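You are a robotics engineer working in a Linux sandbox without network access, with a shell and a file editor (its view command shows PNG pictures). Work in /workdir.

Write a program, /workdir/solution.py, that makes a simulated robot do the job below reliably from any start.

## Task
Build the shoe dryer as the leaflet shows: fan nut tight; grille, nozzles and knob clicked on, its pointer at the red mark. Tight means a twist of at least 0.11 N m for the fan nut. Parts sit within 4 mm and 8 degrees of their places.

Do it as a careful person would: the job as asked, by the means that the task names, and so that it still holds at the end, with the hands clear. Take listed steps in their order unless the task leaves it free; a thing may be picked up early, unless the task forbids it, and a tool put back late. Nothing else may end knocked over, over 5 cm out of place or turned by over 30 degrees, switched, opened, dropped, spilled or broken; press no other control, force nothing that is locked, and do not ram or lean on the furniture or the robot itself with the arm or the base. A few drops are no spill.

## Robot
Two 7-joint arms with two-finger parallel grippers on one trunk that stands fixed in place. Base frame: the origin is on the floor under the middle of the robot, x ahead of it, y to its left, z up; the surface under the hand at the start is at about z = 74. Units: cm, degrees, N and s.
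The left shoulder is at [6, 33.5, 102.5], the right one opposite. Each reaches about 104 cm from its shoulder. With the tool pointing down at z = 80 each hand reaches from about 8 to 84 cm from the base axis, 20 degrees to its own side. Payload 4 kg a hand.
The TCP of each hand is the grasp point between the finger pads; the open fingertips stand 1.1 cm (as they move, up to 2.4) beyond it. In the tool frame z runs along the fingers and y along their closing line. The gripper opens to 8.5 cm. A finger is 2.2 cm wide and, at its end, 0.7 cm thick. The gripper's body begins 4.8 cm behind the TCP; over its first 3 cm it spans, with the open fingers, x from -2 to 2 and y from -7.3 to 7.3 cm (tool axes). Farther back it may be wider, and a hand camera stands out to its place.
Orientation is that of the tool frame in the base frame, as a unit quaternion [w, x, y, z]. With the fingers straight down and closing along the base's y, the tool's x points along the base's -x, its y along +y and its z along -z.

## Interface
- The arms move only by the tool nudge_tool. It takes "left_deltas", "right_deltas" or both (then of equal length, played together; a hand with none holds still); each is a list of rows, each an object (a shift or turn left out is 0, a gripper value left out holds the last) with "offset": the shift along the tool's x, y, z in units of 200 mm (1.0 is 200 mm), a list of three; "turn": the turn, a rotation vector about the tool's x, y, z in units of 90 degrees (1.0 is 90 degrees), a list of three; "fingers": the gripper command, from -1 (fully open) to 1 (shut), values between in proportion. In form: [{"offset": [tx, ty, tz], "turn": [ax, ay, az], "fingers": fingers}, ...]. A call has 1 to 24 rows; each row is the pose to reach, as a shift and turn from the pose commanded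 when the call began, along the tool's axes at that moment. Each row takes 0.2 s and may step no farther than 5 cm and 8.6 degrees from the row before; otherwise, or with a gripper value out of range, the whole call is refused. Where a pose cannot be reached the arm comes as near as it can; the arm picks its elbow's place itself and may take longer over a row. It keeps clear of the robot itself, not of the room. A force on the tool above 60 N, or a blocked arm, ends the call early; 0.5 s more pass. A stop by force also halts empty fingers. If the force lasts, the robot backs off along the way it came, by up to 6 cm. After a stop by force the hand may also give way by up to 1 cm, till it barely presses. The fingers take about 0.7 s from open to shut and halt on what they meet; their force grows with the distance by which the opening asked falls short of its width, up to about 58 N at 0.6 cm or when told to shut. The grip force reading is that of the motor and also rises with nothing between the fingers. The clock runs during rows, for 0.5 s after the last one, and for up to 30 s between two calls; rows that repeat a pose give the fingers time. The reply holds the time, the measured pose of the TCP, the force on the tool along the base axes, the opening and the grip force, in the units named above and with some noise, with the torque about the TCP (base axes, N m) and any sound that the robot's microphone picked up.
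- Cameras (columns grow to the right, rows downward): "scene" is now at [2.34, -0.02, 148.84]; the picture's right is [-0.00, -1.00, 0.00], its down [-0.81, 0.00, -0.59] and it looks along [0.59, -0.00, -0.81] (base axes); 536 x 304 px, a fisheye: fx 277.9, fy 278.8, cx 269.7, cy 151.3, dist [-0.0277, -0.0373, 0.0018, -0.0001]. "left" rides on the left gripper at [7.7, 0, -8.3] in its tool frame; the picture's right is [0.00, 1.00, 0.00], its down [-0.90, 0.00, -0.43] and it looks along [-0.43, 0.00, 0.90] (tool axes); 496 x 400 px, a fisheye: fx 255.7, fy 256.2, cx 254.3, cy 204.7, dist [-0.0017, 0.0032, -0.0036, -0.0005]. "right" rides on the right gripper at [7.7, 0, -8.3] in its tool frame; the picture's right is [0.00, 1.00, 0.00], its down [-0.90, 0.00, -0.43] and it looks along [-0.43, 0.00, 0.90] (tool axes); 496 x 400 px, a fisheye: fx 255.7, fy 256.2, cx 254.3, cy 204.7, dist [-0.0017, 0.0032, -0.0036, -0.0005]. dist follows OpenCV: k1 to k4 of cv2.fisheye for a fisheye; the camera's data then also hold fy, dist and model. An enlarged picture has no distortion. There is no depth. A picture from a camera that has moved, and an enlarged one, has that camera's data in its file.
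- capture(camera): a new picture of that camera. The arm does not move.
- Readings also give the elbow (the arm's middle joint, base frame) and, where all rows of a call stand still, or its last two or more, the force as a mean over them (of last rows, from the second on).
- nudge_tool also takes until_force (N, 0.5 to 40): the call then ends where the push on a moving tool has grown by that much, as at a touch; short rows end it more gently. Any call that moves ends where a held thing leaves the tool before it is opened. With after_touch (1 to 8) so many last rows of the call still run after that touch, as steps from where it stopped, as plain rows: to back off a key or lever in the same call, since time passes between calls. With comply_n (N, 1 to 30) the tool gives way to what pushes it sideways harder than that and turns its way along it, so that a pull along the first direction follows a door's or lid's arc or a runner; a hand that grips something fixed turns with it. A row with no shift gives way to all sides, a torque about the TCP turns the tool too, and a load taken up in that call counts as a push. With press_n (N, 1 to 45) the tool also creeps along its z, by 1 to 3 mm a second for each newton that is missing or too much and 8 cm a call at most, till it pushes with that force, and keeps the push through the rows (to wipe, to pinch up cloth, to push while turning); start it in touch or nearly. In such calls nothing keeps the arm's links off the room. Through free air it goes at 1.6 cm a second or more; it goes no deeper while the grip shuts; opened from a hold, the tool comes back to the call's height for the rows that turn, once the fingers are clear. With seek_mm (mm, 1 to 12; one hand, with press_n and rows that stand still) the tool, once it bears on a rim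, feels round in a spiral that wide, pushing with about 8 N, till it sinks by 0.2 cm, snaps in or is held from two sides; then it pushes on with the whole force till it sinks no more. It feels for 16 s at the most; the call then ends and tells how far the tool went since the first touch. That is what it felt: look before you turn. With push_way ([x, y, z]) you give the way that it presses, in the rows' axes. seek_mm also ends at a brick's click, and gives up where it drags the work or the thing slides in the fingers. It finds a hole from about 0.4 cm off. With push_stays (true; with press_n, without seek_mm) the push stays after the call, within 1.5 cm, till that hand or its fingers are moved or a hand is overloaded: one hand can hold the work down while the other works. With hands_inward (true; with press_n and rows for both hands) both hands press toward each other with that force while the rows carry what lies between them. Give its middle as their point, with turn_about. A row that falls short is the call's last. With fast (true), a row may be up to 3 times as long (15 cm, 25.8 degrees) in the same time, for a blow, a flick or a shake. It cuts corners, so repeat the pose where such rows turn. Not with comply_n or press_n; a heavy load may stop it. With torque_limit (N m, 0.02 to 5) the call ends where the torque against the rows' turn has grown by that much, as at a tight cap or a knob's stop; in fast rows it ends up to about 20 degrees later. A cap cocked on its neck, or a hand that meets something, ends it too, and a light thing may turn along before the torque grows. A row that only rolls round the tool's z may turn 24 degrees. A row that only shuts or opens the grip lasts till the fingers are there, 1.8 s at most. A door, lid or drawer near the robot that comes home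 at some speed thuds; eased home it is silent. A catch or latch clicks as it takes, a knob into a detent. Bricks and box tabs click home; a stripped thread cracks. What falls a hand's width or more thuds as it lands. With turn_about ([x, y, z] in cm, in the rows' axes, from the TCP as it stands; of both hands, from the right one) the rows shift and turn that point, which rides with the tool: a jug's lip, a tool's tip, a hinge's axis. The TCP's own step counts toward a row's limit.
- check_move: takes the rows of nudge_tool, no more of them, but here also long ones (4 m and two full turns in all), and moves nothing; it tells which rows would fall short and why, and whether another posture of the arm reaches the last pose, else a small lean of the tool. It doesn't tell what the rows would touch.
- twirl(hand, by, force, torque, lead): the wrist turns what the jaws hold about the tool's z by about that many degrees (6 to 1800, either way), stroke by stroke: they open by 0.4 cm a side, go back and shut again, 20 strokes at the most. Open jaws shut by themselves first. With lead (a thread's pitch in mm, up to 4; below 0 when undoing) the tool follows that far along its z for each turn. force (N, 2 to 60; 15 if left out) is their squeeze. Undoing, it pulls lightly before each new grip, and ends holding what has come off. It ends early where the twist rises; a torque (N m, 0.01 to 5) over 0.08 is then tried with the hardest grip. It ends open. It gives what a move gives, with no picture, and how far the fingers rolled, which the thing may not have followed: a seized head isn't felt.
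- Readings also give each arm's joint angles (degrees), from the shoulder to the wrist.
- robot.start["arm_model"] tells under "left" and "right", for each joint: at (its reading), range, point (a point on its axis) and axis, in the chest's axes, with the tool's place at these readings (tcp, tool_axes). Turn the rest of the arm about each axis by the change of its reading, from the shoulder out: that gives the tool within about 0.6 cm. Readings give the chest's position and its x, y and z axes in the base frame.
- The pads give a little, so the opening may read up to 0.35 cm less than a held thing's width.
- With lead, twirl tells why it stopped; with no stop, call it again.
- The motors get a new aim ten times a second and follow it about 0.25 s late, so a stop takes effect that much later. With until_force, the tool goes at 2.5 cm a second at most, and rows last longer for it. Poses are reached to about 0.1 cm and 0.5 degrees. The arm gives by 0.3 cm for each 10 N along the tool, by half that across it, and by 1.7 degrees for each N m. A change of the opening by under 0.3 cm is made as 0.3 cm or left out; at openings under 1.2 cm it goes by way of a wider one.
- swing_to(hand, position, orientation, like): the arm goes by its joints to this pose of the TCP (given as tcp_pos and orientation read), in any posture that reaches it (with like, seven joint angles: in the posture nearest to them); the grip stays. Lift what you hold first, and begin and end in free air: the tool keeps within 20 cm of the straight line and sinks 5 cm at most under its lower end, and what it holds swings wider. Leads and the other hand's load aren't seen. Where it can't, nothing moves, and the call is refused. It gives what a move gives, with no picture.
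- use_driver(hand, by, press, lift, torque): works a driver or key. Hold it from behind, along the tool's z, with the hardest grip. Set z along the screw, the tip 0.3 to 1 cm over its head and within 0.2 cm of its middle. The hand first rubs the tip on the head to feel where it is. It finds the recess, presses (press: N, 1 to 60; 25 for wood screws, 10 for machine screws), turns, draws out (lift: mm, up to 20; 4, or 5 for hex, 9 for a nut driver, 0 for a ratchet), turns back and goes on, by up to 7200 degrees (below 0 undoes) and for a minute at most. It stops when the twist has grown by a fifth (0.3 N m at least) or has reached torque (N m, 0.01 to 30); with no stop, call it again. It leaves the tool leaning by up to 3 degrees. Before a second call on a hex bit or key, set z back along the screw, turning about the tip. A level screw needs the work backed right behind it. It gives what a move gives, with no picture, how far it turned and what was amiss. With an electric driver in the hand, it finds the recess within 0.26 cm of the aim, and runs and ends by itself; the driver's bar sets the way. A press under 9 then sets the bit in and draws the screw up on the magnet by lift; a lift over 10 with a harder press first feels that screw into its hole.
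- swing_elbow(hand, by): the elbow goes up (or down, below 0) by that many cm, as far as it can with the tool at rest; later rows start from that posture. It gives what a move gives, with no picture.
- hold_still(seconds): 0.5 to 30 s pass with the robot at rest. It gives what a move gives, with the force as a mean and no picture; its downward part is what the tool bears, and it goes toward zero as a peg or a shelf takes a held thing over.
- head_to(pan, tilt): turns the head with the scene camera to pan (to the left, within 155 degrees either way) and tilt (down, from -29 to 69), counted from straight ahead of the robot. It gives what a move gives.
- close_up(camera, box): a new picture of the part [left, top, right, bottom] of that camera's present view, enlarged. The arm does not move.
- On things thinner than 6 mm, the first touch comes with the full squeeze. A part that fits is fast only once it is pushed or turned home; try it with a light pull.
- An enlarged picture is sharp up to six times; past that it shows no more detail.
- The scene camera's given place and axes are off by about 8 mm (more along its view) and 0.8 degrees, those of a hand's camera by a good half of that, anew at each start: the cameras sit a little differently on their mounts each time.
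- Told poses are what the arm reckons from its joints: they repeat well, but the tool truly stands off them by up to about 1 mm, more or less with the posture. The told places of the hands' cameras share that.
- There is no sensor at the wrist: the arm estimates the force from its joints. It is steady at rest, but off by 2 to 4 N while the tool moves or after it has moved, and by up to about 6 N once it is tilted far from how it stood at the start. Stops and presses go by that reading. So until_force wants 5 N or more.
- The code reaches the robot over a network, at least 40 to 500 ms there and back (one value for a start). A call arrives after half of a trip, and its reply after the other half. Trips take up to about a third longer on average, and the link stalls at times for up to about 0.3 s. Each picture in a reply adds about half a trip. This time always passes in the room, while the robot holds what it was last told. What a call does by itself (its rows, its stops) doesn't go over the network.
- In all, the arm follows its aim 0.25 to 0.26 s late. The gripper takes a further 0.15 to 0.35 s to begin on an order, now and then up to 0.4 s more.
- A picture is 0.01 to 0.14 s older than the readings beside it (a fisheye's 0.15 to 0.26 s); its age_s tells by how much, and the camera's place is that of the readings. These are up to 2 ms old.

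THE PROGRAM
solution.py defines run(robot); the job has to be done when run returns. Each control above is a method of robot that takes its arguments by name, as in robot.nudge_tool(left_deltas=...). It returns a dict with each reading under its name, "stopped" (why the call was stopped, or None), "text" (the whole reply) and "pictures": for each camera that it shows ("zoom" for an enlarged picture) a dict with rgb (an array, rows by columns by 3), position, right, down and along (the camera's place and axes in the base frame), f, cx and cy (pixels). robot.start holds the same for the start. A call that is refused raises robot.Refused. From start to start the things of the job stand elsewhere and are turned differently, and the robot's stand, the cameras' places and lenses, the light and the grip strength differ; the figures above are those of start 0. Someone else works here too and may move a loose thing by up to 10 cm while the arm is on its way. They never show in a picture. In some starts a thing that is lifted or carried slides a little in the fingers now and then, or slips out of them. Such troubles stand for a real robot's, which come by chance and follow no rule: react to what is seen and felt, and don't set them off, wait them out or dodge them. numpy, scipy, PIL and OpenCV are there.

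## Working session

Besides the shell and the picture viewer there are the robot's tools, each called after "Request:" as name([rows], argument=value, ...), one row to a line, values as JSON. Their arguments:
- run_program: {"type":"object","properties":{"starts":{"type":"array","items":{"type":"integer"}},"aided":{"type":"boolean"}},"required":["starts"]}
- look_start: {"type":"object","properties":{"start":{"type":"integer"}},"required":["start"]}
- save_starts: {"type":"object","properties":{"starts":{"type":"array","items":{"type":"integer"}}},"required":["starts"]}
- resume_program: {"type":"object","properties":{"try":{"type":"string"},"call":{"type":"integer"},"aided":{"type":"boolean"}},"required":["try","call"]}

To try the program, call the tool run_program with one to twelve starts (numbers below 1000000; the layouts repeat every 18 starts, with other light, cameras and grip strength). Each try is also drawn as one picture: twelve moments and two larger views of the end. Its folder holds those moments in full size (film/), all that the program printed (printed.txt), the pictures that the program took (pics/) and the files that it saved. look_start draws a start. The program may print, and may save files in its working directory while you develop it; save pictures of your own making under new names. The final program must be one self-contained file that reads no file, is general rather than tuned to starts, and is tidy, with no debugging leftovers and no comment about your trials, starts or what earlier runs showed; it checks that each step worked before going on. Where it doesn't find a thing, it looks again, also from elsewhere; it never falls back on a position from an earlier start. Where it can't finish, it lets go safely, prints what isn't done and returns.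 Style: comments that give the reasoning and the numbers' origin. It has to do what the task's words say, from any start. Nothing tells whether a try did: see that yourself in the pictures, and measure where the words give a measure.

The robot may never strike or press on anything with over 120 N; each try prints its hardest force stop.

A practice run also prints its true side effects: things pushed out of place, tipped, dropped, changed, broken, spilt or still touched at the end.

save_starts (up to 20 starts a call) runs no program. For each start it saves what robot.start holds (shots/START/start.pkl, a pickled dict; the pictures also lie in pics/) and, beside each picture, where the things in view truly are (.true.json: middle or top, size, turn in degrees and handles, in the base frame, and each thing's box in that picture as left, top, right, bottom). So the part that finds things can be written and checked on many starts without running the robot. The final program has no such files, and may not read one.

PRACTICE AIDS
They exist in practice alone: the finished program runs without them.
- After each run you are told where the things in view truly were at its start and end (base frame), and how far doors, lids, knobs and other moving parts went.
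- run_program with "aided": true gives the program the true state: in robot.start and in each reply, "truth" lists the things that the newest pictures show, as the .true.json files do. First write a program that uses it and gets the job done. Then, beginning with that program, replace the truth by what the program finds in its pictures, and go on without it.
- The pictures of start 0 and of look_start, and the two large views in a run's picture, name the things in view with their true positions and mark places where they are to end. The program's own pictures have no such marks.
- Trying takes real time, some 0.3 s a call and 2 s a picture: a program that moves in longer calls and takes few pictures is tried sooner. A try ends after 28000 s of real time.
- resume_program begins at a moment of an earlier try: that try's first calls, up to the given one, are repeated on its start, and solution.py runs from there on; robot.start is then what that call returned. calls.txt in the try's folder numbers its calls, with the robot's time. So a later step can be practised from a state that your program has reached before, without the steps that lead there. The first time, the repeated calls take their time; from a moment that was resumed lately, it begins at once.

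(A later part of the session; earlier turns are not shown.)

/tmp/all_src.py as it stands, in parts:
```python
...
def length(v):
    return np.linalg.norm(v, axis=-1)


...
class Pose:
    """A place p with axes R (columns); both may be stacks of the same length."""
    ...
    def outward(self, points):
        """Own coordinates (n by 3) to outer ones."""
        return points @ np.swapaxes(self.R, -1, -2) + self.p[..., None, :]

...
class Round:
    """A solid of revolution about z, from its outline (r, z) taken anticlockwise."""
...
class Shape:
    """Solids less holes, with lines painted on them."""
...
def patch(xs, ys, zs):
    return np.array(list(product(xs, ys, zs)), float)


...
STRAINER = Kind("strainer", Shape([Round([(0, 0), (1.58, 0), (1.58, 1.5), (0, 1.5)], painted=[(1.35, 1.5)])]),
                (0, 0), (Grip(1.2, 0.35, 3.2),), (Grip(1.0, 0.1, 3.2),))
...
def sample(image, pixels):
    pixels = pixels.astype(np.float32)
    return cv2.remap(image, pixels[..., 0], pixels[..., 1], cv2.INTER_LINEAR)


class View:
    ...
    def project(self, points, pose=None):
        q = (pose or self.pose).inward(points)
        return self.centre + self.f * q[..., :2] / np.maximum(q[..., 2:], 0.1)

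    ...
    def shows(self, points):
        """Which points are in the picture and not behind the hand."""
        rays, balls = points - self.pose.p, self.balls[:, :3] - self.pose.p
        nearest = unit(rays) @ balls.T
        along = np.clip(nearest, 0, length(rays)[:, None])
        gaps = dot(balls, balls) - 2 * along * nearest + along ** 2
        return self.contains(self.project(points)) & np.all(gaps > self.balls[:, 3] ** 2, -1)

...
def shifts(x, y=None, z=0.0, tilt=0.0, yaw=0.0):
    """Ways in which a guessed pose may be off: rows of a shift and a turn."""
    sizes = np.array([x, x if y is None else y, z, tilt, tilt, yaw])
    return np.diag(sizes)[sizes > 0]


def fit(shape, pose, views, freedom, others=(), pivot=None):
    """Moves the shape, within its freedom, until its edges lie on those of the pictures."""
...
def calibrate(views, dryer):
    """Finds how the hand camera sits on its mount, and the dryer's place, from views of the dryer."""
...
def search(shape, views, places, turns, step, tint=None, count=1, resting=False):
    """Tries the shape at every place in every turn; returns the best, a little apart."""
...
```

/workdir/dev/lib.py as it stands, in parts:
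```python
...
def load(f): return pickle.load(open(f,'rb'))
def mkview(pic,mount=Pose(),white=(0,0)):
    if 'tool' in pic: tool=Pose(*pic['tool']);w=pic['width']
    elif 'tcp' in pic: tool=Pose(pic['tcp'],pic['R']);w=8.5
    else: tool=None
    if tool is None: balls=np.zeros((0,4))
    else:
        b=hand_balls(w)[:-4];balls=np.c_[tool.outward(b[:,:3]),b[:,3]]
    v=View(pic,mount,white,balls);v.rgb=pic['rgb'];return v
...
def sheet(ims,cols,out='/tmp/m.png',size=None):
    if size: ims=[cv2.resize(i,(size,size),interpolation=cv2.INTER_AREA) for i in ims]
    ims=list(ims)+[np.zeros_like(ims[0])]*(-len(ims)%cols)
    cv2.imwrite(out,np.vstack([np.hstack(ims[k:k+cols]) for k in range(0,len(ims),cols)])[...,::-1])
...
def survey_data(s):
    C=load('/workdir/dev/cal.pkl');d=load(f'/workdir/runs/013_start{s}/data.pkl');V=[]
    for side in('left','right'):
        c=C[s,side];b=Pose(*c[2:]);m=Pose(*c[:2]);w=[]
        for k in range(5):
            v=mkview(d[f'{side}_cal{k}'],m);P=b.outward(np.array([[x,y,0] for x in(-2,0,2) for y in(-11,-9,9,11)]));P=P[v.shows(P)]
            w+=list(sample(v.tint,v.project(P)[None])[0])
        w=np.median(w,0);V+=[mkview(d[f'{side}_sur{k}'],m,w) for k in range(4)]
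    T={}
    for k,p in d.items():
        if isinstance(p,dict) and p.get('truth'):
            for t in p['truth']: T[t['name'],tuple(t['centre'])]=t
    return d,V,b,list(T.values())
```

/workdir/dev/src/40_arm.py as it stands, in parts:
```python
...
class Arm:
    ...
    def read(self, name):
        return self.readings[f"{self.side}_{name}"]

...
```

```bash
cd /workdir && grep -h -A4 "inspect strainer" runs/014_start0/log.txt runs/014_start12/log.txt | grep -v "refined\|survey\|==\|plan\|pick" | cut -c1-150 | head -60; ls runs/014_start12/pics | wc -l; ls runs/014_start12/pics | tail -5; ls runs/014_start12
```

```text
[190 494s]   fit inspect strainer score 0.92 shown 0.44 n 155 moved [0.03, -0.04, -1.96] [0.0, 0.0, 0.0] err[-0.02, -0.02, 0.09] truetilt 0
[190 494s]   proud 0.11
--
[205 521s]   fit inspect strainer score 0.90 shown 0.61 n 204 moved [-0.04, -0.03, -1.92] [0.0, 0.0, 0.0] err[-0.0, -0.02, 0.13] truetilt 0
[205 521s]   proud 0.16
--
[221 549s]   fit inspect strainer score 0.72 shown 0.70 n 238 moved [-0.11, 0.08, -1.7] [0.0, 0.0, 0.0] err[0.01, -0.11, 0.35] truetilt 0
[221 549s]   proud 0.38
[224 554s]     nudge_tool {'until_force': 9} z 84.19 F [-1.7, -2.5, -0.6] stopped in row 3 (left hand): the force on the tool changed by as much as wa
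[226 556s]   fit inspect strainer score 0.60 shown 0.88 n 349 moved [0.05, -0.03, 1.3] [0.0, 0.0, 0.0] err[0.17, -0.22, 3.35] truetilt 0
[226 556s]   proud 3.38
[226 556s] TROUBLE Trouble the strainer stands 3.4 cm proud ['advance', 'install']
--
[270 638s]   fit inspect strainer score 0.41 shown 0.67 n 237 moved [0.09, -0.01, -0.8] [0.0, 0.0, 0.0] err[0.22, -0.19, 1.25] truetilt 0
[270 638s]   proud 1.28
[273 643s]     nudge_tool {'until_force': 9} z 84.19 F [0.2, -1.7, 0.2] stopped in row 3 (left hand): the force on the tool changed by as much as was 
[275 645s]   fit inspect strainer score 0.75 shown 0.84 n 308 moved [-0.0, 0.1, -0.27] [0.0, 0.0, 0.0] err[0.03, -0.09, 0.27] truetilt 0
[275 645s]   proud 1.80
[275 645s] TROUBLE Trouble the strainer stands 1.8 cm proud ['advance', 'install']
--
[340 959s]   fit inspect strainer score 0.87 shown 0.42 n 143 moved [0.03, -0.04, -2.08] [0.0, 0.0, 0.0] err[-0.19, -0.03, -0.18] truetilt 0
[340 959s]   proud -0.01
--
[355 991s]   fit inspect strainer score 0.91 shown 0.43 n 149 moved [0.03, -0.01, -1.84] [0.0, 0.0, 0.0] err[-0.09, 0.08, 0.06] truetilt 0
[355 991s]   proud 0.23
--
[370 1023s]   fit inspect strainer score 0.92 shown 0.42 n 148 moved [-0.01, -0.02, -1.81] [0.0, 0.0, 0.0] err[-0.01, 0.01, 0.09] truetilt 0
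[370 1023s]   proud 0.26
[370 1023s] TROUBLE Trouble no strainer can be gripped ['advance']
--
[406 1107s]   fit inspect strainer score 0.90 shown 0.54 n 177 moved [-0.09, -0.01, -1.83] [0.0, 0.0, 0.0] err[-0.01, 0.03, 0.07] truetilt 0
[406 1107s]   proud 0.25
284
659_zoom.png
661_zoom.json
661_zoom.png
666_zoom.json
666_zoom.png
calls.txt
film
film.png
log.txt
pics
printed.txt
rec.pkl
solution.py
```

```bash
cd /workdir && sed -n 131,215p runs/014_start12/log.txt | grep -v "nudge_tool\|fit aim\|fit see_load\|gripped 3" | cut -c1-230; cat runs/014_start12/calls.txt | sed -n 338,342p; cat runs/014_start12/pics/666_zoom.json | head -c 600
```

```text
[325 923s]   fit identify strainer score 0.38 shown 0.83 n 588 moved [0.21, -0.01, 0.22] [-3.8, -4.2, -0.6] err[3.08, -10.18, 5.6] truetilt 0
[325 923s]   fit identify strainer score 0.34 shown 0.79 n 551 moved [0.58, 0.04, 0.47] [-1.5, -6.1, 1.7] err[3.42, -10.57, 5.32] truetilt 0
[325 923s]  examined [40.6, 8.8, 81.2] tilt 175 err[3.08, -10.17, 5.61] truetilt 0
[325 923s]  plan right tilt 0 merit 0.1 from [37.7, 18.9, 74.8] ptilt 0 to [57.2, -12.7, 81.4]
[329 935s]   fit pick strainer score 0.82 shown 1.00 n 395 moved [-0.25, 0.04, 0.0] [0.0, 0.0, 0.0] err[-0.08, -0.02, -0.07] truetilt 0
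[337 955s]   lowered gap 3.43 xy [0.02, 0.06] click False
[340 959s]   fit inspect strainer score 0.87 shown 0.42 n 143 moved [0.03, -0.04, -2.08] [0.0, 0.0, 0.0] err[-0.19, -0.03, -0.18] truetilt 0
[340 959s]   proud -0.01
[340 959s] == step 7 strainer
[340 959s]  plan left tilt 0 merit -0.5 from [37.5, 33.0, 74.8] ptilt 0 to [57.4, 8.8, 81.4]
[344 968s]   fit pick strainer score 0.85 shown 1.00 n 399 moved [-0.11, 0.06, 0.01] [0.0, 0.0, 0.0] err[-0.12, 0.03, -0.06] truetilt 0
[352 987s]   lowered gap 3.47 xy [0.03, 0.0] click False
[355 991s]   fit inspect strainer score 0.91 shown 0.43 n 149 moved [0.03, -0.01, -1.84] [0.0, 0.0, 0.0] err[-0.09, 0.08, 0.06] truetilt 0
[355 991s]   proud 0.23
[355 991s] == step 8 strainer
[355 991s]  plan left tilt 0 merit -0.6 from [39.8, 42.2, 74.8] ptilt 0 to [40.7, -12.7, 81.4]
[358 997s]   fit pick strainer score 0.84 shown 1.00 n 399 moved [-0.13, 0.04, 0.02] [0.0, 0.0, 0.0] err[-0.09, 0.09, -0.05] truetilt 0
[367 1018s]   lowered gap 3.41 xy [-0.02, 0.03] click False
[370 1023s]   fit inspect strainer score 0.92 shown 0.42 n 148 moved [-0.01, -0.02, -1.81] [0.0, 0.0, 0.0] err[-0.01, 0.01, 0.09] truetilt 0
[370 1023s]   proud 0.26
[370 1023s] == step 9 strainer
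[370 1023s] TROUBLE Trouble no strainer can be gripped ['advance']
[390 1061s]   fit refined dryer score 0.56 shown 0.42 n 1902 moved [-0.02, -0.02, 0.0] [0.0, 0.0, 0.3] [49.0, -2.01, 80.33]
[390 1061s] survey: missing [] dryer [49.0, -2.01, 80.33] 0.09 odd []
[390 1061s] == step 9 strainer
[390 1061s]  plan left tilt 10 merit -2.4 from [61.0, 42.5, 74.8] ptilt 0 to [40.6, 8.8, 81.4]
[394 1078s]   fit pick strainer score 0.90 shown 1.00 n 381 moved [0.06, -0.06, -0.0] [0.0, 0.0, 0.0] err[0.06, -0.07, -0.07] truetilt 0
[403 1102s]   lowered gap 3.65 xy [0.09, -0.04] click False
[406 1107s]   fit inspect strainer score 0.90 shown 0.54 n 177 moved [-0.09, -0.01, -1.83] [0.0, 0.0, 0.0] err[-0.01, 0.03, 0.07] truetilt 0
[406 1107s]   proud 0.25
[406 1107s] == step 10 long pipe
[406 1107s]  plan left tilt 10 merit 1.0 from [54.1, 42.6, 74.8] ptilt 0 to [57.5, -12.7, 79.2]
[409 1114s]   fit pick long pipe score 0.72 shown 1.00 n 163 moved [-0.11, -0.04, 0.01] [0.0, 0.0, 0.0] err[-0.11, -0.04, -0.12] truetilt 0
[418 1137s]   lowered gap 0.15 xy [0.06, 0.02] click False
[423 1144s]   leaned gap 0.09 click False lastF [0.5, 1.0, 12.7]
[426 1148s]   fit inspect long pipe score 0.68 shown 0.91 n 148 moved [-0.01, 0.01, -1.03] [-0.4, -0.5, -0.0] err[0.02, 0.03, 0.1] truetilt 0
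[426 1148s]   proud 0.27
[426 1148s] == step 11 long pipe
[426 1148s]  plan left tilt 0 merit 3.0 from [57.5, 26.0, 74.8] ptilt 0 to [57.5, 8.8, 79.2]
[429 1154s]   fit pick long pipe score 0.68 shown 1.00 n 177 moved [-0.15, 0.0, 0.01] [0.0, 0.0, 0.0] err[-0.15, 0.01, -0.11] truetilt 0
[437 1173s]   lowered gap 0.20 xy [0.08, -0.01] click False
[444 1182s]   leaned gap 0.11 click False lastF [-1.3, -0.8, 24.0]
[447 1187s]   fit inspect long pipe score 0.70 shown 0.88 n 156 moved [0.02, 0.0, -1.13] [-0.1, 0.3, 0.0] err[-0.15, 0.06, -0.0] truetilt 0
[447 1187s]   proud 0.17
[447 1187s] == step 12 short pipe
[447 1187s]  plan left tilt 0 merit 3.0 from [57.5, 33.0, 74.8] ptilt 0 to [40.7, -12.7, 79.2]
[450 1192s]   fit pick short pipe score 0.66 shown 1.00 n 252 moved [-0.13, -0.01, 0.02] [0.0, 0.0, 0.0] err[-0.13, 0.0, -0.11] truetilt 0
[459 1214s]   lowered gap 0.13 xy [-0.05, 0.01] click False
[464 1221s]   leaned gap 0.17 click False lastF [-2.4, 2.9, 16.8]
[467 1225s]   fit inspect short pipe score 0.76 shown 0.88 n 222 moved [0.03, 0.06, -1.04] [-0.6, 0.2, -0.0] err[-0.03, 0.06, 0.09] truetilt 0
[467 1225s]   proud 0.26
[467 1225s] == step 13 short pipe
[467 1225s]  plan left tilt 0 merit 2.7 from [57.5, 19.0, 74.8] ptilt 0 to [40.7, 8.8, 79.2]
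[470 1232s]   fit pick short pipe score 0.68 shown 1.00 n 250 moved [-0.07, -0.07, 0.02] [0.0, 0.0, 0.0] err[-0.09, -0.07, -0.11] truetilt 0
[478 1250s]   lowered gap 0.17 xy [0.0, -0.05] click False
[482 1256s]   leaned gap 0.16 click False lastF [-3.4, 2.0, 16.7]
338 956.7 s nudge_tool
339 959.0 s nudge_tool
340 959.5 s close_up
341 961.9 s nudge_tool
342 965.5 s nudge_tool
{"position": [54.41, 24.59, 94.21], "right": [-0.2565, -0.9665, 0.0013], "down": [-0.87, 0.2316, 0.4354], "along": [-0.4211, 0.1106, -0.9003], "f": 1095.2, "cx": 249.2, "cy": 255.6, "age_s": 0.237}
```

```bash
cd /workdir && cat >> dev/lib.py <<'E'
def run_pics(d):
    """call number -> picture dict (with rgb, tool pose, width, truth) of a run folder"""
    st,rec=load(d+'/rec.pkl');files=sorted(glob.glob(d+'/pics/*_zoom.png'),key=lambda f:int(os.path.basename(f).split('_')[0]))
    out={};n=0;k=0
    for name,kw,r in rec:
        if isinstance(r,str): continue
        n+=1
        if name=='close_up':
            p=dict(r['pictures']['zoom']);p['file']=files[k];k+=1;s=kw['camera'];p['side']=s;p['truth']=r.get('truth')
            if s!='scene':
                w,x,y,z=r[s+'_orientation'];p['tool']=(np.array(r[s+'_tcp_pos']),Rotation.from_quat([x,y,z,w]).as_matrix());p['width']=r[s+'_grip_width']
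            out[n]=p
    return out
def rgb(p):
    p['rgb']=cv2.imread(p['file'])[...,::-1].copy();return p
E
python3 - <<'E'
exec(open('/workdir/dev/lib.py').read())
P=run_pics('/workdir/runs/014_start12');Q=run_pics('/workdir/runs/014_start0')
print([k for k in P if 320<k<410])
ims=[rgb(P[k])['rgb'] for k in(329,335,340,355,406,325)]+[rgb(Q[k])['rgb'] for k in(190,221,226)]
sheet(ims,3,size=420)
E
```

```text
Traceback (most recent call last):
  File "<stdin>", line 2, in <module>
  File "<string>", line 52, in run_pics
KeyError: 'left_orientation'
```

View /tmp/m.png

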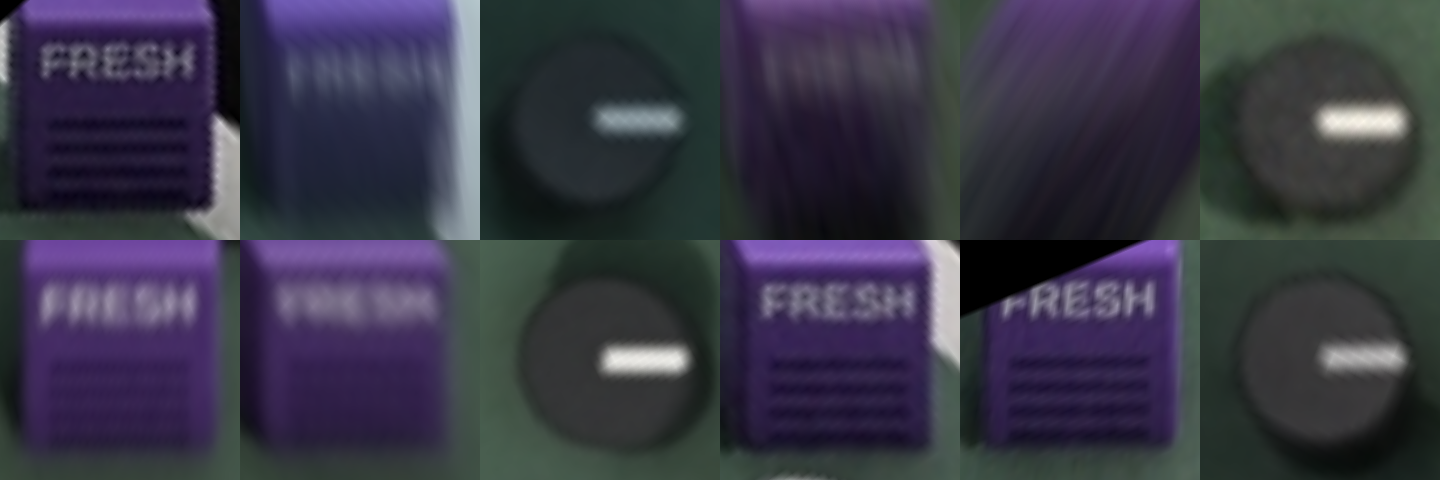

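```bash
cd /workdir && python3 - <<'E'
s=open('dev/lib.py').read()
s=s.replace("out={};n=0;k=0\n","out={};n=0;k=0;R=dict(st)\n").replace("        n+=1\n        if name=='close_up':","        n+=1;R.update(r)\n        if name=='close_up':").replace("w,x,y,z=r[s+'_orientation'];p['tool']=(np.array(r[s+'_tcp_pos'])","w,x,y,z=R[s+'_orientation'];p['tool']=(np.array(R[s+'_tcp_pos'])").replace("p['width']=r[s+'_grip_width']","p['width']=R[s+'_grip_width']")
open('dev/lib.py','w').write(s)
E
python3 - <<'E'
exec(open('/workdir/dev/lib.py').read())
P=run_pics('/workdir/runs/014_start12');Q=run_pics('/workdir/runs/014_start0')
print([k for k in P if 320<k<410])
ims=[rgb(P[k])['rgb'] for k in(329,335,340,355,406,325)]+[rgb(Q[k])['rgb'] for k in(190,221,226)]
sheet(ims,3,size=420)
E
```

```text
[321, 323, 325, 329, 335, 340, 344, 350, 355, 358, 365, 370, 374, 376, 378, 380, 384, 386, 388, 390, 394, 401, 406, 409]
```

View /tmp/m.png

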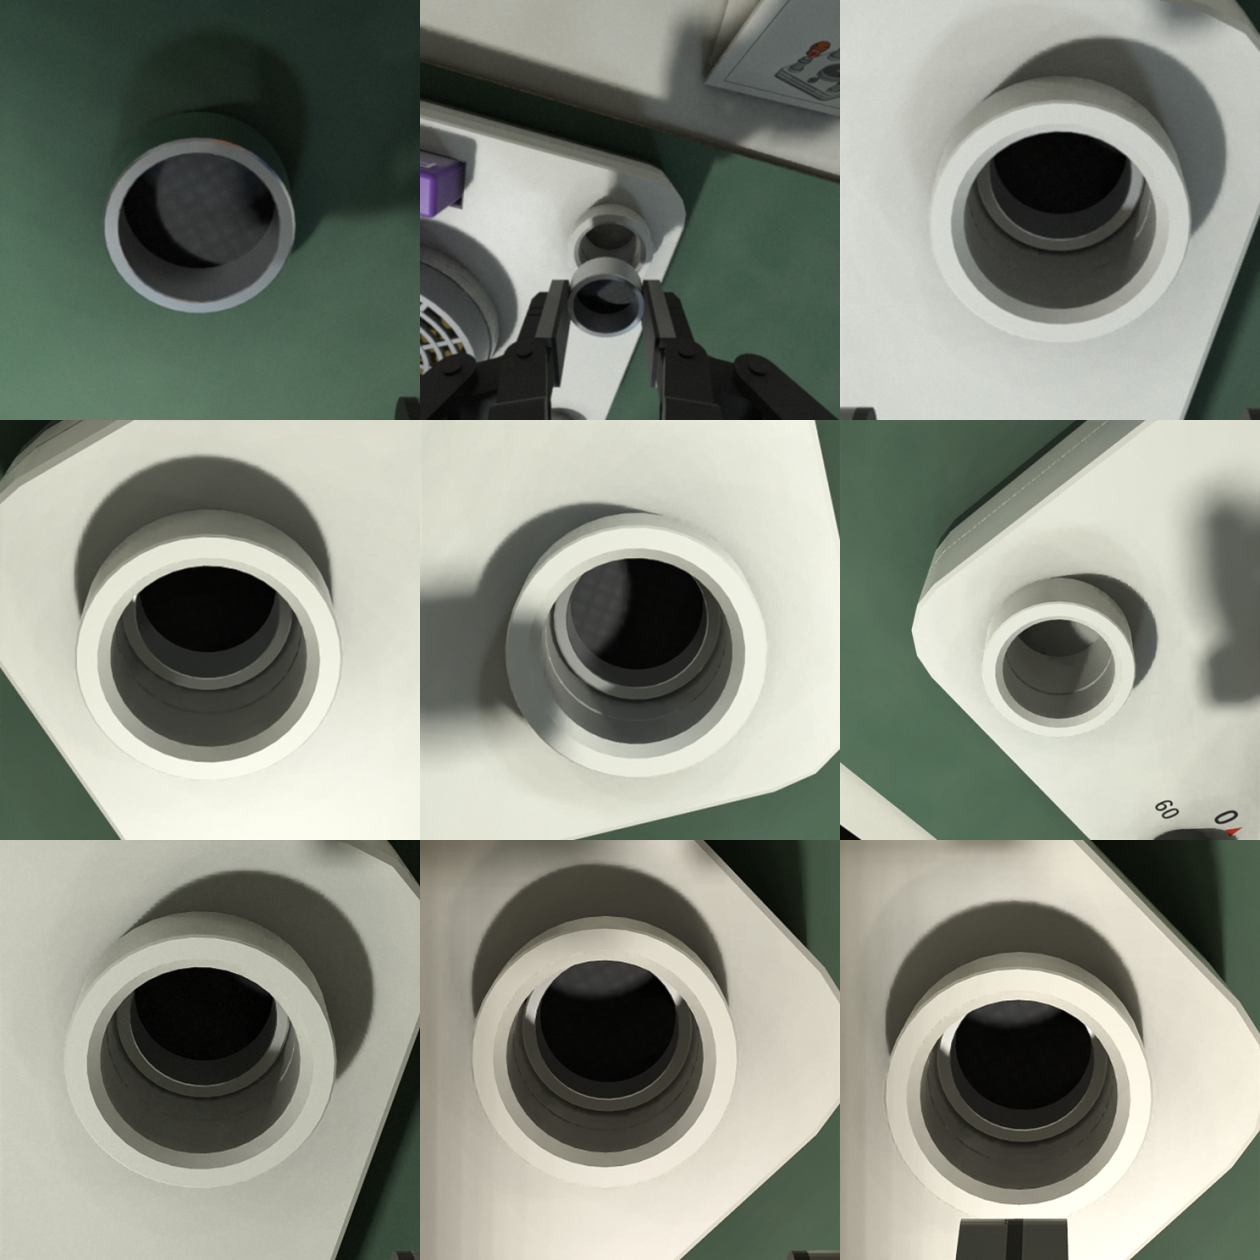

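```bash
cd /workdir && cat > dev/calls.py <<'E'
import pickle,sys,numpy as np
from scipy.spatial.transform import Rotation
st,rec=pickle.load(open(f'/workdir/runs/{sys.argv[1]}/rec.pkl','rb'));a,b=int(sys.argv[2]),int(sys.argv[3]);n=0;R=dict(st)
for name,k,r in rec:
    if isinstance(r,str):
        if a<=n<=b: print('  refused',name,r[:200])
        continue
    n+=1;R.update(r)
    if a<=n<=b:
        s=k.get('hand') or k.get('camera') or ('left' if 'left_deltas' in k else 'right')
        if s=='scene': continue
        rows=k.get(s+'_deltas');w,x,y,z=R[s+'_orientation'];ax=Rotation.from_quat([x,y,z,w]).as_matrix()[:,2]
        print(n,name,s[0],len(rows) if rows else '',{x:y for x,y in k.items() if 'deltas' not in x and x not in('hand','camera','box','push_way')},R[s+'_tcp_pos'],f'tilt {np.degrees(np.arccos(-ax[2])):.0f}','F',R[s+'_contact_force'],'w',R[s+'_grip_width'],(r['stopped'] or '')[:70],[l[:60] for l in r['text'].split('\n') if l.startswith('heard')] or '')
E
python3 dev/calls.py 014_start0 216 226; grep -h "inspect strainer" runs/014_start{2,3,7,13}/log.txt | cut -c1-140 | grep -v "score 0.[89]" | head -20
```

```text
216 nudge_tool l 4 {} [50.58, -17.77, 85.91] tilt 10 F [-1.9, -1.6, 0.4] w 3.2  
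217 nudge_tool l 5 {'until_force': 9} [50.44, -17.78, 85.0] tilt 10 F [-1.4, -0.8, 0.7] w 3.2 stopped in row 5 (left hand): the force on the tool changed by as much 
218 nudge_tool l 2 {'press_n': 10, 'seek_mm': 4} [50.28, -17.53, 84.47] tilt 10 F [-1.6, -1.9, 0.7] w 3.2 stopped in row 2 (left hand): it sank and bears again, or is held from 
219 nudge_tool l 2 {} [50.28, -17.54, 84.46] tilt 10 F [-1.7, -1.9, 0.3] w 4.24  
220 nudge_tool l 7 {} [49.47, -16.65, 91.3] tilt 10 F [-0.2, -2.0, -0.7] w 4.24  
221 close_up l  {} [49.47, -16.65, 91.3] tilt 10 F [-0.2, -2.0, -0.7] w 4.24  
222 nudge_tool l 2 {} [49.46, -16.65, 91.27] tilt 10 F [-0.3, -2.0, -0.9] w 0.0  
223 nudge_tool l 7 {} [51.07, -18.49, 84.15] tilt 11 F [-3.2, -0.7, 9.4] w 0.0  
224 nudge_tool l 10 {'until_force': 9} [51.07, -18.44, 84.19] tilt 11 F [-1.7, -2.5, -0.6] w 0.0 stopped in row 3 (left hand): the force on the tool changed by as much 
225 nudge_tool l 7 {} [50.09, -17.48, 91.02] tilt 10 F [-0.4, -1.2, -0.4] w 0.0  
226 close_up l  {} [50.09, -17.48, 91.02] tilt 10 F [-0.4, -1.2, -0.4] w 0.0  
[238 678s]   fit inspect strainer score 0.57 shown 0.82 n 331 moved [0.14, -0.14, 1.16] [0.0, 0.0, 0.0] err[0.38, -0.26, 3.17] truetilt 0
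[239 612s]   fit inspect strainer score 0.44 shown 0.47 n 166 moved [0.01, 0.0, -1.34] [0.0, 0.0, 0.0] err[-0.31, -0.01, 0.69] truetilt 0
[244 620s]   fit inspect strainer score 0.41 shown 0.45 n 183 moved [0.01, 0.01, -1.27] [0.0, 0.0, 0.0] err[-0.21, -0.1, 0.76] truetilt 0
[247 657s]   fit inspect strainer score 0.41 shown 0.64 n 244 moved [0.01, -0.0, -0.44] [0.0, 0.0, 0.0] err[0.21, -0.08, -1.67] truetilt 20
[252 666s]   fit inspect strainer score 0.76 shown 0.44 n 181 moved [-0.03, -0.06, -1.46] [0.0, 0.0, 0.0] err[0.26, -0.14, 0.51] truetilt 0
```

```bash
cd /workdir && python3 - <<'E'
import pickle,numpy as np
st,rec=pickle.load(open('runs/014_start3/rec.pkl','rb'));n=0;last=None
for name,k,r in rec[:105]:
    n+=1
    for t in r.get('truth') or []:
        if t['name']=='fan grille' and (n>40): print(n,name,t['centre'],t['yaw'],end=' | ')
E
echo; python3 dev/calls.py 014_start3 97 101; sed -n 1,3p runs/014_start3/printed.txt; python3 - <<'E'
import pickle
st,rec=pickle.load(open('/workdir/runs/014_start3/rec.pkl','rb'))
print([ (t['name'],t['centre']) for t in st['truth']])
E
```

```text
41 nudge_tool [65.5, -29.5, 76.7] -90.0 | 42 close_up [65.5, -29.5, 76.7] -90.0 | 43 nudge_tool [65.5, -29.5, 76.7] -90.0 | 44 close_up [65.5, -29.5, 76.7] -90.0 | 45 nudge_tool [65.5, -29.5, 76.7] -90.0 | 46 nudge_tool [65.5, -29.5, 76.7] -90.0 | 47 close_up [65.5, -29.5, 76.7] -90.0 | 48 nudge_tool [65.5, -29.5, 76.7] -90.0 | 49 nudge_tool [65.5, -29.5, 76.7] -90.0 | 50 nudge_tool [65.5, -29.5, 76.7] -90.0 | 51 nudge_tool [65.5, -29.5, 76.7] -90.0 | 52 nudge_tool [65.5, -29.5, 76.7] -90.0 | 53 close_up [65.5, -29.5, 76.7] -90.0 | 54 nudge_tool [65.5, -29.5, 76.7] -90.0 | 55 nudge_tool [65.5, -29.5, 76.7] -90.0 | 56 nudge_tool [65.5, -29.5, 76.7] -90.0 | 57 nudge_tool [65.5, -29.5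, 76.7] -90.0 | 58 nudge_tool [65.5, -29.5, 76.7] -90.0 | 59 nudge_tool [65.5, -29.5, 76.7] -90.0 | 60 nudge_tool [65.5, -29.5, 76.7] -90.0 | 61 close_up [65.5, -29.5, 76.7] -90.0 | 62 nudge_tool [65.5, -29.5, 76.7] -90.0 | 63 nudge_tool [65.5, -29.5, 76.7] -90.0 | 64 close_up [65.5, -29.5, 76.7] -90.0 | 65 nudge_tool [66.3, -22.6, 76.7] -86.0 | 66 nudge_tool [66.3, -22.6, 76.7] -86.0 | 67 nudge_tool [66.3, -22.6, 76.7] -86.0 | 68 nudge_tool [66.3, -22.6, 76.7] -86.0 | 69 nudge_tool [66.3, -22.6, 76.7] -86.0 | 70 close_up [66.3, -22.6, 76.7] -86.0 | 71 nudge_tool [66.3, -22.6, 76.7] -86.0 | 72 nudge_tool [66.3, -22.6, 76.7] -86.0 | 73 twirl [66.3, -22.6, 76.7] -86.0 | 74 twirl [66.3, -22.6, 76.7] -86.0 | 75 twirl [66.3, -22.6, 76.7] -86.0 | 76 nudge_tool [66.3, -22.6, 76.7] -86.0 | 77 nudge_tool [66.3, -22.6, 76.7] -86.0 | 78 close_up [66.3, -22.6, 76.7] -86.0 | 79 nudge_tool [66.3, -22.6, 76.7] -86.0 | 80 nudge_tool [66.3, -22.6, 76.7] -86.0 | 81 nudge_tool [66.3, -22.6, 76.7] -86.0 | 82 close_up [66.3, -22.6, 76.7] -86.0 | 83 nudge_tool [66.3, -22.6, 76.7] -86.0 | 84 nudge_tool [66.3, -22.6, 76.7] -86.0 | 85 nudge_tool [66.3, -22.6, 76.7] -86.0 | 86 nudge_tool [66.3, -22.6, 76.7] -86.0 | 87 nudge_tool [66.3, -22.6, 76.7] -86.0 | 88 close_up [66.3, -22.6, 76.7] -86.0 | 89 nudge_tool [66.3, -22.6, 76.7] -86.0 | 90 nudge_tool [66.3, -22.6, 76.7] -86.0 | 91 nudge_tool [66.3, -22.6, 76.7] -86.0 | 92 nudge_tool [66.3, -22.6, 76.7] -86.0 | 93 nudge_tool [66.3, -22.6, 76.7] -86.0 | 94 nudge_tool [66.3, -22.6, 76.7] -86.0 | 95 nudge_tool [66.3, -22.6, 76.7] -86.0 | 96 nudge_tool [66.3, -22.6, 76.7] -86.0 | 97 close_up [66.3, -22.6, 76.7] -86.0 | 98 nudge_tool [66.3, -22.6, 76.7] -86.0 | 99 nudge_tool [66.3, -22.6, 76.7] -86.0 | 100 nudge_tool [66.3, -22.6, 76.7] -86.0 | 101 close_up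 [66.3, -22.6, 76.7] -86.0 | 102 hold_still [66.3, -22.6, 76.7] -86.0 | 103 nudge_tool [66.3, -22.6, 76.7] -86.0 | 104 nudge_tool [66.3, -22.6, 76.7] -86.0 | 105 nudge_tool [66.3, -22.6, 76.7] -86.0 | 
97 close_up l  {} [57.64, 8.67, 91.49] tilt 10 F [2.0, 1.5, -2.2] w 2.6  
98 nudge_tool r 2 {} [35.82, -49.92, 106.05] tilt 0 F [1.2, -0.2, -1.2] w 3.72  
99 nudge_tool l 14 {} [35.98, 50.02, 106.0] tilt 0 F [0.9, 0.9, -1.4] w 2.6  
100 nudge_tool r 11 {} [64.08, -30.15, 86.54] tilt 10 F [-0.4, -2.0, -0.7] w 3.72  
101 close_up r  {} [64.08, -30.15, 86.54] tilt 10 F [-0.4, -2.0, -0.7] w 3.72  
the grille is not where it was seen; looking again
the strainer stands 0.8 cm proud; looking again
the strainer stands 1.6 cm proud; looking again
[('fan wheel', [68.7, -15.5, 76.3]), ('dust filter', [54.5, -16.0, 75.9]), ('scent cartridge', [42.2, -13.0, 77.4]), ('lint strainer', [47.5, 29.0, 75.6]), ('long air pipe', [67.5, 50.0, 81.9]), ('lint strainer', [47.5, 36.0, 75.6]), ('long air pipe', [67.5, 36.0, 81.9]), ('lint strainer', [47.5, 43.0, 75.6]), ('short air pipe', [67.5, 29.0, 79.4]), ('lint strainer', [47.5, 50.0, 75.6]), ('short air pipe', [67.5, 43.0, 79.4]), ('fan nut', [57.2, -25.7, 75.5]), ('fan grille', [65.5, -29.5, 76.7]), ('timer knob', [48.7, -33.0, 75.9]), ('blue shoe nozzle', [57.0, 29.0, 78.0]), ('blue shoe nozzle', [57.0, 44.0, 78.0])]
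```

View /workdir/runs/014_start12/film.png

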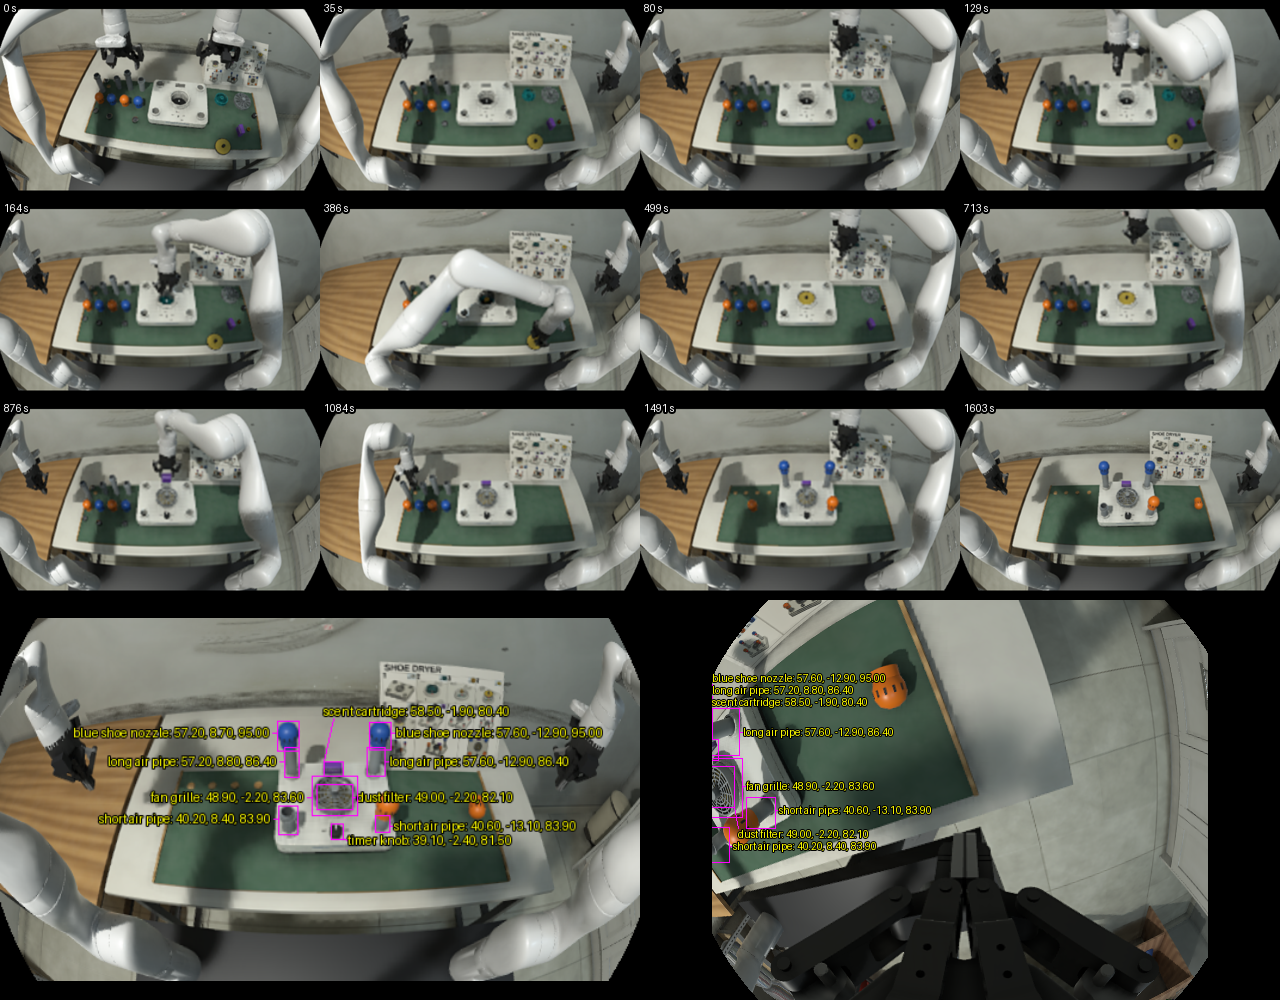

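```bash
cd /workdir && sed -n 216,260p runs/014_start12/log.txt | grep -v "fit pick\|gripped\|plan \|until_force" | cut -c1-170; for s in 0 2 3 7 13; do grep -h "lowered\|leaned\|== step\|seek" runs/014_start$s/log.txt | cut -c1-110 | awk '/== step/{printf "\n%s %s:",$5,$6;next} /lowered/{printf " low %s",$5} /leaned/{printf " lean %s/%s/%s",$5,$7,$NF} /seek/{printf " SEEK"}' | head -12 | tr '\n' ';'; echo; done
```

```text
[485 1260s]   fit inspect short pipe score 0.72 shown 0.88 n 221 moved [-0.01, -0.04, -1.11] [0.3, -0.1, 0.0] err[-0.11, 0.08, 0.02] truetilt 0
[485 1260s]   proud 0.19
[485 1260s] == step 14 blue nozzle
[495 1287s]   fit see_load blue nozzle score 0.67 shown 0.97 n 126 moved [0.02, 0.04, 0.14] [0.3, -0.9, -0.0] err[-0.11, 0.02, 0.12] truetilt 0
[495 1287s]   fit aim dryer score 0.42 shown 0.31 n 181 moved [-0.03, -0.08, 0.0] [0.0, 0.0, 0.0] [48.97, -2.05, 80.33]
[495 1287s]   fit aim long pipe score 0.62 shown 0.61 n 77 moved [0.0, 0.01, 0.0] [-0.2, 0.6, -0.0] err[-0.1, 0.01, 0.1] truetilt 0
[497 1292s]   lowered gap 0.80 xy [0.08, 0.01] click False
[503 1300s]     nudge_tool {} z 96.08 F [0.3, -1.4, 18.2] heard: snap
[504 1301s]   leaned gap 0.34 click True lastF [0.3, -1.4, 18.2]
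[507 1305s]   fit inspect blue nozzle score 0.65 shown 1.00 n 175 moved [0.07, 0.05, -0.75] [0.0, 0.0, 0.0] err[-0.2, 0.02, -0.17] truetilt 0
[507 1305s]   proud -0.00
[507 1305s] == step 15 blue nozzle
[517 1329s]   fit see_load blue nozzle score 0.76 shown 0.95 n 117 moved [0.09, -0.06, 0.29] [-0.5, -0.8, 0.0] err[0.02, 0.01, 0.28] truetilt 0
[517 1329s]   fit aim dryer score 0.50 shown 0.27 n 156 moved [0.06, 0.12, 0.0] [0.0, 0.0, -0.1] [49.04, -1.93, 80.33]
[517 1329s]   fit aim long pipe score 0.72 shown 0.63 n 77 moved [0.0, 0.0, 0.0] [0.1, 0.1, -0.0] err[-0.14, 0.04, -0.0] truetilt 0
[519 1334s]   lowered gap 0.93 xy [0.02, -0.03] click False
[526 1344s]     nudge_tool {} z 96.1 F [0.7, -0.7, 20.6] heard: snap
[527 1345s]   leaned gap 0.42 click True lastF [0.7, -0.7, 20.6]
[530 1349s]   fit inspect blue nozzle score 0.66 shown 1.00 n 175 moved [0.12, -0.07, -0.67] [0.0, 0.0, 0.0] err[-0.09, 0.01, -0.09] truetilt 0
[530 1349s]   proud 0.08
[530 1349s] == step 16 orange nozzle
[540 1372s]   fit see_load orange nozzle score 0.74 shown 0.95 n 114 moved [0.05, -0.11, 0.28] [-1.2, -0.7, 0.0] 
[540 1372s]   fit aim dryer score 0.50 shown 0.27 n 151 moved [0.13, -0.1, 0.0] [0.0, 0.0, 0.0] [49.16, -2.04, 80.33]
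[540 1372s]   fit aim short pipe score 0.63 shown 0.61 n 83 moved [-0.03, -0.0, 0.0] [-0.0, -1.1, 0.0] err[-0.0, 0.05, 0.09] truetilt 0
[542 1377s]   lowered gap 1.13 xy [0.07, -0.08] click False
[550 1388s]     nudge_tool {} z 91.18 F [-1.0, 0.3, 23.8] heard: snap
[551 1390s]   leaned gap 0.44 click True lastF [-1.0, 0.3, 23.8]
[554 1394s]   fit inspect orange nozzle score 0.65 shown 1.00 n 181 moved [-0.2, -0.01, -0.18] [0.0, 0.0, 0.0] 
[554 1394s]   proud 0.57
[571 1420s]   leaned gap 0.52 click False lastF [0.3, 2.8, 50.3]
[573 1422s]   fit inspect orange nozzle score 0.72 shown 1.00 n 171 moved [-0.19, -0.02, -0.44] [0.0, 0.0, 0.0] 
[573 1422s]   proud 0.31
;0 fan: low 0.11 lean 0.14/False/7.0];1 fan: low 0.80;2 filter: low 0.15 lean 0.15/False/13.9];3 grille: low 0.19 lean 0.07/True/26.8];4 knob: low 0.18 lean 0.18/False/32.2] lean 0.29/True/37.7];5 cartridge: low 1.85 lean -0.04/False/20.3];6 strainer: low 3.26;7 strainer: low 3.42;8 strainer: SEEK low 3.35;8 strainer: low 3.83;8 strainer:;
;0 fan: low 0.10 lean 0.09/False/7.8];1 fan: low 0.80;2 filter: low -0.01 lean -0.01/False/12.6];3 grille: low 0.18 lean 0.06/True/28.5];4 knob: low 0.08 lean 0.10/False/14.2] lean 0.34/True/33.2];5 cartridge: low 1.23 lean 0.01/False/14.1];6 strainer: low 3.22;7 strainer: low 3.30;8 strainer: low 3.40;9 strainer: low 3.65;9 strainer:;
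;0 fan: low 0.14 lean 0.06/False/7.9];1 fan: low 0.83;2 filter: low 0.03 lean 0.03/False/14.0];3 grille:;3 grille: low 0.12 lean 0.12/False/15.6] lean 0.43/True/42.1];4 knob: low 0.23 lean 0.13/True/23.4];5 cartridge: low 2.04 lean 0.12/False/18.7];6 strainer: low 3.46;7 strainer: low 3.27;7 strainer: low 3.28;7 strainer: low 3.23;
;0 fan: low 0.07 lean 0.17/False/6.3];1 fan: low 1.05;1 fan:;1 fan:;1 fan:;1 fan:;1 fan:;1 fan:;1 fan:
;0 fan: low 0.09 lean 0.03/False/8.1];1 fan: low 0.83;2 filter: low 0.13 lean 0.12/False/17.7];3 grille: low 0.14 lean 0.14/False/15.6] lean 0.47/True/42.0];4 knob: SEEK low 0.07 lean 0.08/False/17.2] lean 0.43/True/28.7];5 cartridge: low 1.88 lean 0.01/False/18.6];6 strainer: low 3.37;7 strainer: low 3.33;8 strainer: low 3.62;9 strainer: low 3.77;9 strainer:;
```

```bash
cd /workdir && for s in 2 13; do awk '/== step 8/{p=1} p{print} /TROUBLE/{if(p)exit}' runs/014_start$s/log.txt | grep -v "gripped\|fit pick" | cut -c1-175; echo; done
```

```text
[209 624s] == step 8 strainer
[209 624s]  plan left tilt 0 merit -0.5 from [37.7, 37.9, 74.9] ptilt 0 to [40.8, -7.9, 81.5]
[219 644s]   fit see_load strainer score 0.90 shown 1.00 n 145 moved [-0.01, 0.04, -0.04] [0.2, 0.2, 0.0] err[-0.01, -0.09, 0.02] truetilt 0
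[219 644s]   fit aim dryer score 0.53 shown 0.16 n 89 moved [-0.15, -0.11, 0.0] [0.0, 0.0, -0.1] [49.03, 2.72, 80.44]
[221 649s]     nudge_tool {'until_force': 9} z 84.37 F [-1.5, 0.5, 2.1] stopped in row 6 (left hand): the force on the tool changed by as much as was asked; the commanded pose
[221 649s]   lowered gap 3.40 xy [-0.03, 0.05] click False
[224 653s]   fit inspect strainer score 0.92 shown 0.44 n 162 moved [0.02, 0.01, -1.82] [0.0, 0.0, 0.0] err[0.02, -0.23, 0.19] truetilt 0
[224 653s]   proud 0.25
[224 653s] == step 9 strainer
[224 653s]  plan left tilt 0 merit -0.5 from [37.6, 30.9, 74.9] ptilt 0 to [40.7, 13.6, 81.5]
[233 670s]   fit see_load strainer score 0.83 shown 1.00 n 153 moved [-0.06, 0.06, 0.06] [0.3, 0.5, -0.0] err[0.0, -0.01, -0.04] truetilt 0
[233 670s]   fit aim dryer score 0.57 shown 0.15 n 86 moved [0.06, 0.05, 0.0] [0.0, 0.0, 0.1] [49.1, 2.76, 80.44]
[235 674s]     nudge_tool {'until_force': 9} z 84.56 F [-0.9, 0.7, -0.6] stopped in row 6 (left hand): the force on the tool changed by as much as was asked; the commanded pos
[235 674s]   lowered gap 3.65 xy [-0.13, 0.02] click False
[238 678s]   fit inspect strainer score 0.57 shown 0.82 n 331 moved [0.14, -0.14, 1.16] [0.0, 0.0, 0.0] err[0.38, -0.26, 3.17] truetilt 0
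[238 678s]   proud 3.24
[243 687s]   fit inspect strainer score 0.89 shown 0.45 n 173 moved [-0.03, -0.01, -1.75] [0.0, 0.0, 0.0] err[0.22, -0.12, 0.26] truetilt 0
[243 687s]   proud 0.32
[243 687s] TROUBLE Trouble the strainer stands 0.3 cm proud ['advance', 'install']

[218 606s] == step 8 strainer
[218 606s]  plan left tilt 0 merit -0.5 from [37.7, 38.0, 74.9] ptilt 0 to [40.7, -7.7, 81.5]
[228 625s]   fit see_load strainer score 0.83 shown 1.00 n 145 moved [0.03, -0.07, -0.03] [0.2, 0.2, 0.0] err[-0.02, 0.05, -0.05] truetilt 0
[228 625s]   fit aim dryer score 0.54 shown 0.16 n 88 moved [-0.12, -0.1, 0.0] [0.0, 0.0, -0.1] [49.03, 2.96, 80.4]
[230 629s]     nudge_tool {'until_force': 9} z 84.59 F [-1.2, -0.1, 0.7] stopped in row 6 (left hand): the force on the tool changed by as much as was asked; the commanded pos
[230 629s]   lowered gap 3.62 xy [-0.04, 0.04] click False
[233 633s]   fit inspect strainer score 0.89 shown 0.44 n 159 moved [-0.0, -0.02, -1.95] [0.0, 0.0, 0.0] err[0.0, -0.02, 0.03] truetilt 0
[233 633s]   proud 0.12
[233 633s] == step 9 strainer
[233 633s]  plan left tilt 0 merit -0.5 from [37.8, 31.0, 74.9] ptilt 0 to [40.7, 13.8, 81.5]
[242 649s]   fit see_load strainer score 0.84 shown 1.00 n 152 moved [-0.07, 0.03, -0.1] [0.3, 0.6, 0.0] err[-0.0, 0.07, -0.04] truetilt 0
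[242 649s]   fit aim dryer score 0.56 shown 0.15 n 85 moved [0.12, 0.04, 0.0] [0.0, 0.0, 0.0] [49.15, 3.0, 80.4]
[244 653s]     nudge_tool {'until_force': 9} z 84.73 F [-0.4, -0.4, 2.8] stopped in row 6 (left hand): the force on the tool changed by as much as was asked; the commanded pos
[244 653s]   lowered gap 3.77 xy [-0.09, 0.01] click False
[247 657s]   fit inspect strainer score 0.41 shown 0.64 n 244 moved [0.01, -0.0, -0.44] [0.0, 0.0, 0.0] err[0.21, -0.08, -1.67] truetilt 20
[247 657s]   proud 1.63
[252 666s]   fit inspect strainer score 0.76 shown 0.44 n 181 moved [-0.03, -0.06, -1.46] [0.0, 0.0, 0.0] err[0.26, -0.14, 0.51] truetilt 0
[252 666s]   proud 0.61
[252 666s] TROUBLE Trouble the strainer stands 0.6 cm proud ['advance', 'install']
```

```bash
cd /workdir && cat >> dev/lib.py <<'E'
def run_cal(d):
    """mount and white of each hand camera in a run, and the dryer's pose"""
    f=d+'/cal.pkl'
    if not os.path.exists(f):
        P=run_pics(d);out={}
        import re
        b=Pose(eval(re.search(r'dryer (\[.*?\])',[l for l in open(d+'/log.txt') if 'survey:' in l][0])[1]))
        for s in('left','right'):
            V=[mkview(rgb(p)) for p in [p for p in P.values() if p['side']==s][:9]]
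            m,pose,miss=calibrate(V[4:]+V[:4],b);pl=pose.outward(patch((-2,0,2),(-11,-9,9,11),[0]))
            w=np.median(np.concatenate([sample(v.tint,v.project(pl)[None])[0][v.shows(pl)] for v in V[4:]]),axis=0)
            out[s]=(np.array(m.p),np.array(m.R),w);out['dryer']=(np.array(pose.p),np.array(pose.R))
        pickle.dump(out,open(f,'wb'))
    return load(f)
def run_view(P,C,n):
    p=P[n];c=C[p['side']];return mkview(rgb(dict(p)),Pose(c[0],c[1]),c[2])
def log_calls(d,pat):
    import re
    return [int(l[1:].split()[0]) for l in open(d+'/log.txt') if re.search(pat,l)]
E
cat > /tmp/t.py <<'E'
exec(open('/workdir/dev/lib.py').read())
for s in (0,12,13,2):
    d=f'/workdir/runs/014_start{s}';P=run_pics(d);C=run_cal(d)
    for n in log_calls(d,'fit pick strainer')[:2]:
        v=run_view(P,C,n);t=min([t for t in P[n]['truth'] if t['name']=='lint strainer'],key=lambda t:length(v.project(np.array([t['centre']]))-v.size/2).item())
        pose=Pose(np.r_[t['centre'][:2],74.9]);f0=fit(STRAINER.shape,pose,[v],shifts(.3,z=.02));row=[]
        for z in(0.05,0.1,0.15,0.2,0.25,0.3,0.4):
            sh=Shape([Round([(0,0),(1.58,0),(1.58,1.5),(1.35,1.5),(1.35,z),(0,z)],painted=[(1.35,z+.001)])])
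            row.append(round(fit(sh,f0.pose,[v],shifts(.02,z=.01)).score,2))
        print(s,n,round(f0.score,2),row)
E
python3 /tmp/t.py
```

```text
0 179 0.84 [np.float64(0.8), np.float64(0.82), np.float64(0.85), np.float64(0.86), np.float64(0.85), np.float64(0.81), np.float64(0.75)]
0 194 0.84 [np.float64(0.8), np.float64(0.82), np.float64(0.84), np.float64(0.84), np.float64(0.85), np.float64(0.84), np.float64(0.79)]
12 329 0.8 [np.float64(0.76), np.float64(0.78), np.float64(0.81), np.float64(0.82), np.float64(0.8), np.float64(0.76), np.float64(0.71)]
12 344 0.85 [np.float64(0.79), np.float64(0.83), np.float64(0.87), np.float64(0.87), np.float64(0.86), np.float64(0.82), np.float64(0.75)]
13 192 0.87 [np.float64(0.81), np.float64(0.84), np.float64(0.87), np.float64(0.89), np.float64(0.88), np.float64(0.85), np.float64(0.78)]
13 207 0.88 [np.float64(0.82), np.float64(0.85), np.float64(0.88), np.float64(0.88), np.float64(0.86), np.float64(0.82), np.float64(0.79)]
2 183 0.89 [np.float64(0.83), np.float64(0.87), np.float64(0.88), np.float64(0.89), np.float64(0.88), np.float64(0.85), np.float64(0.78)]
2 198 0.87 [np.float64(0.81), np.float64(0.85), np.float64(0.88), np.float64(0.88), np.float64(0.86), np.float64(0.82), np.float64(0.79)]
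```

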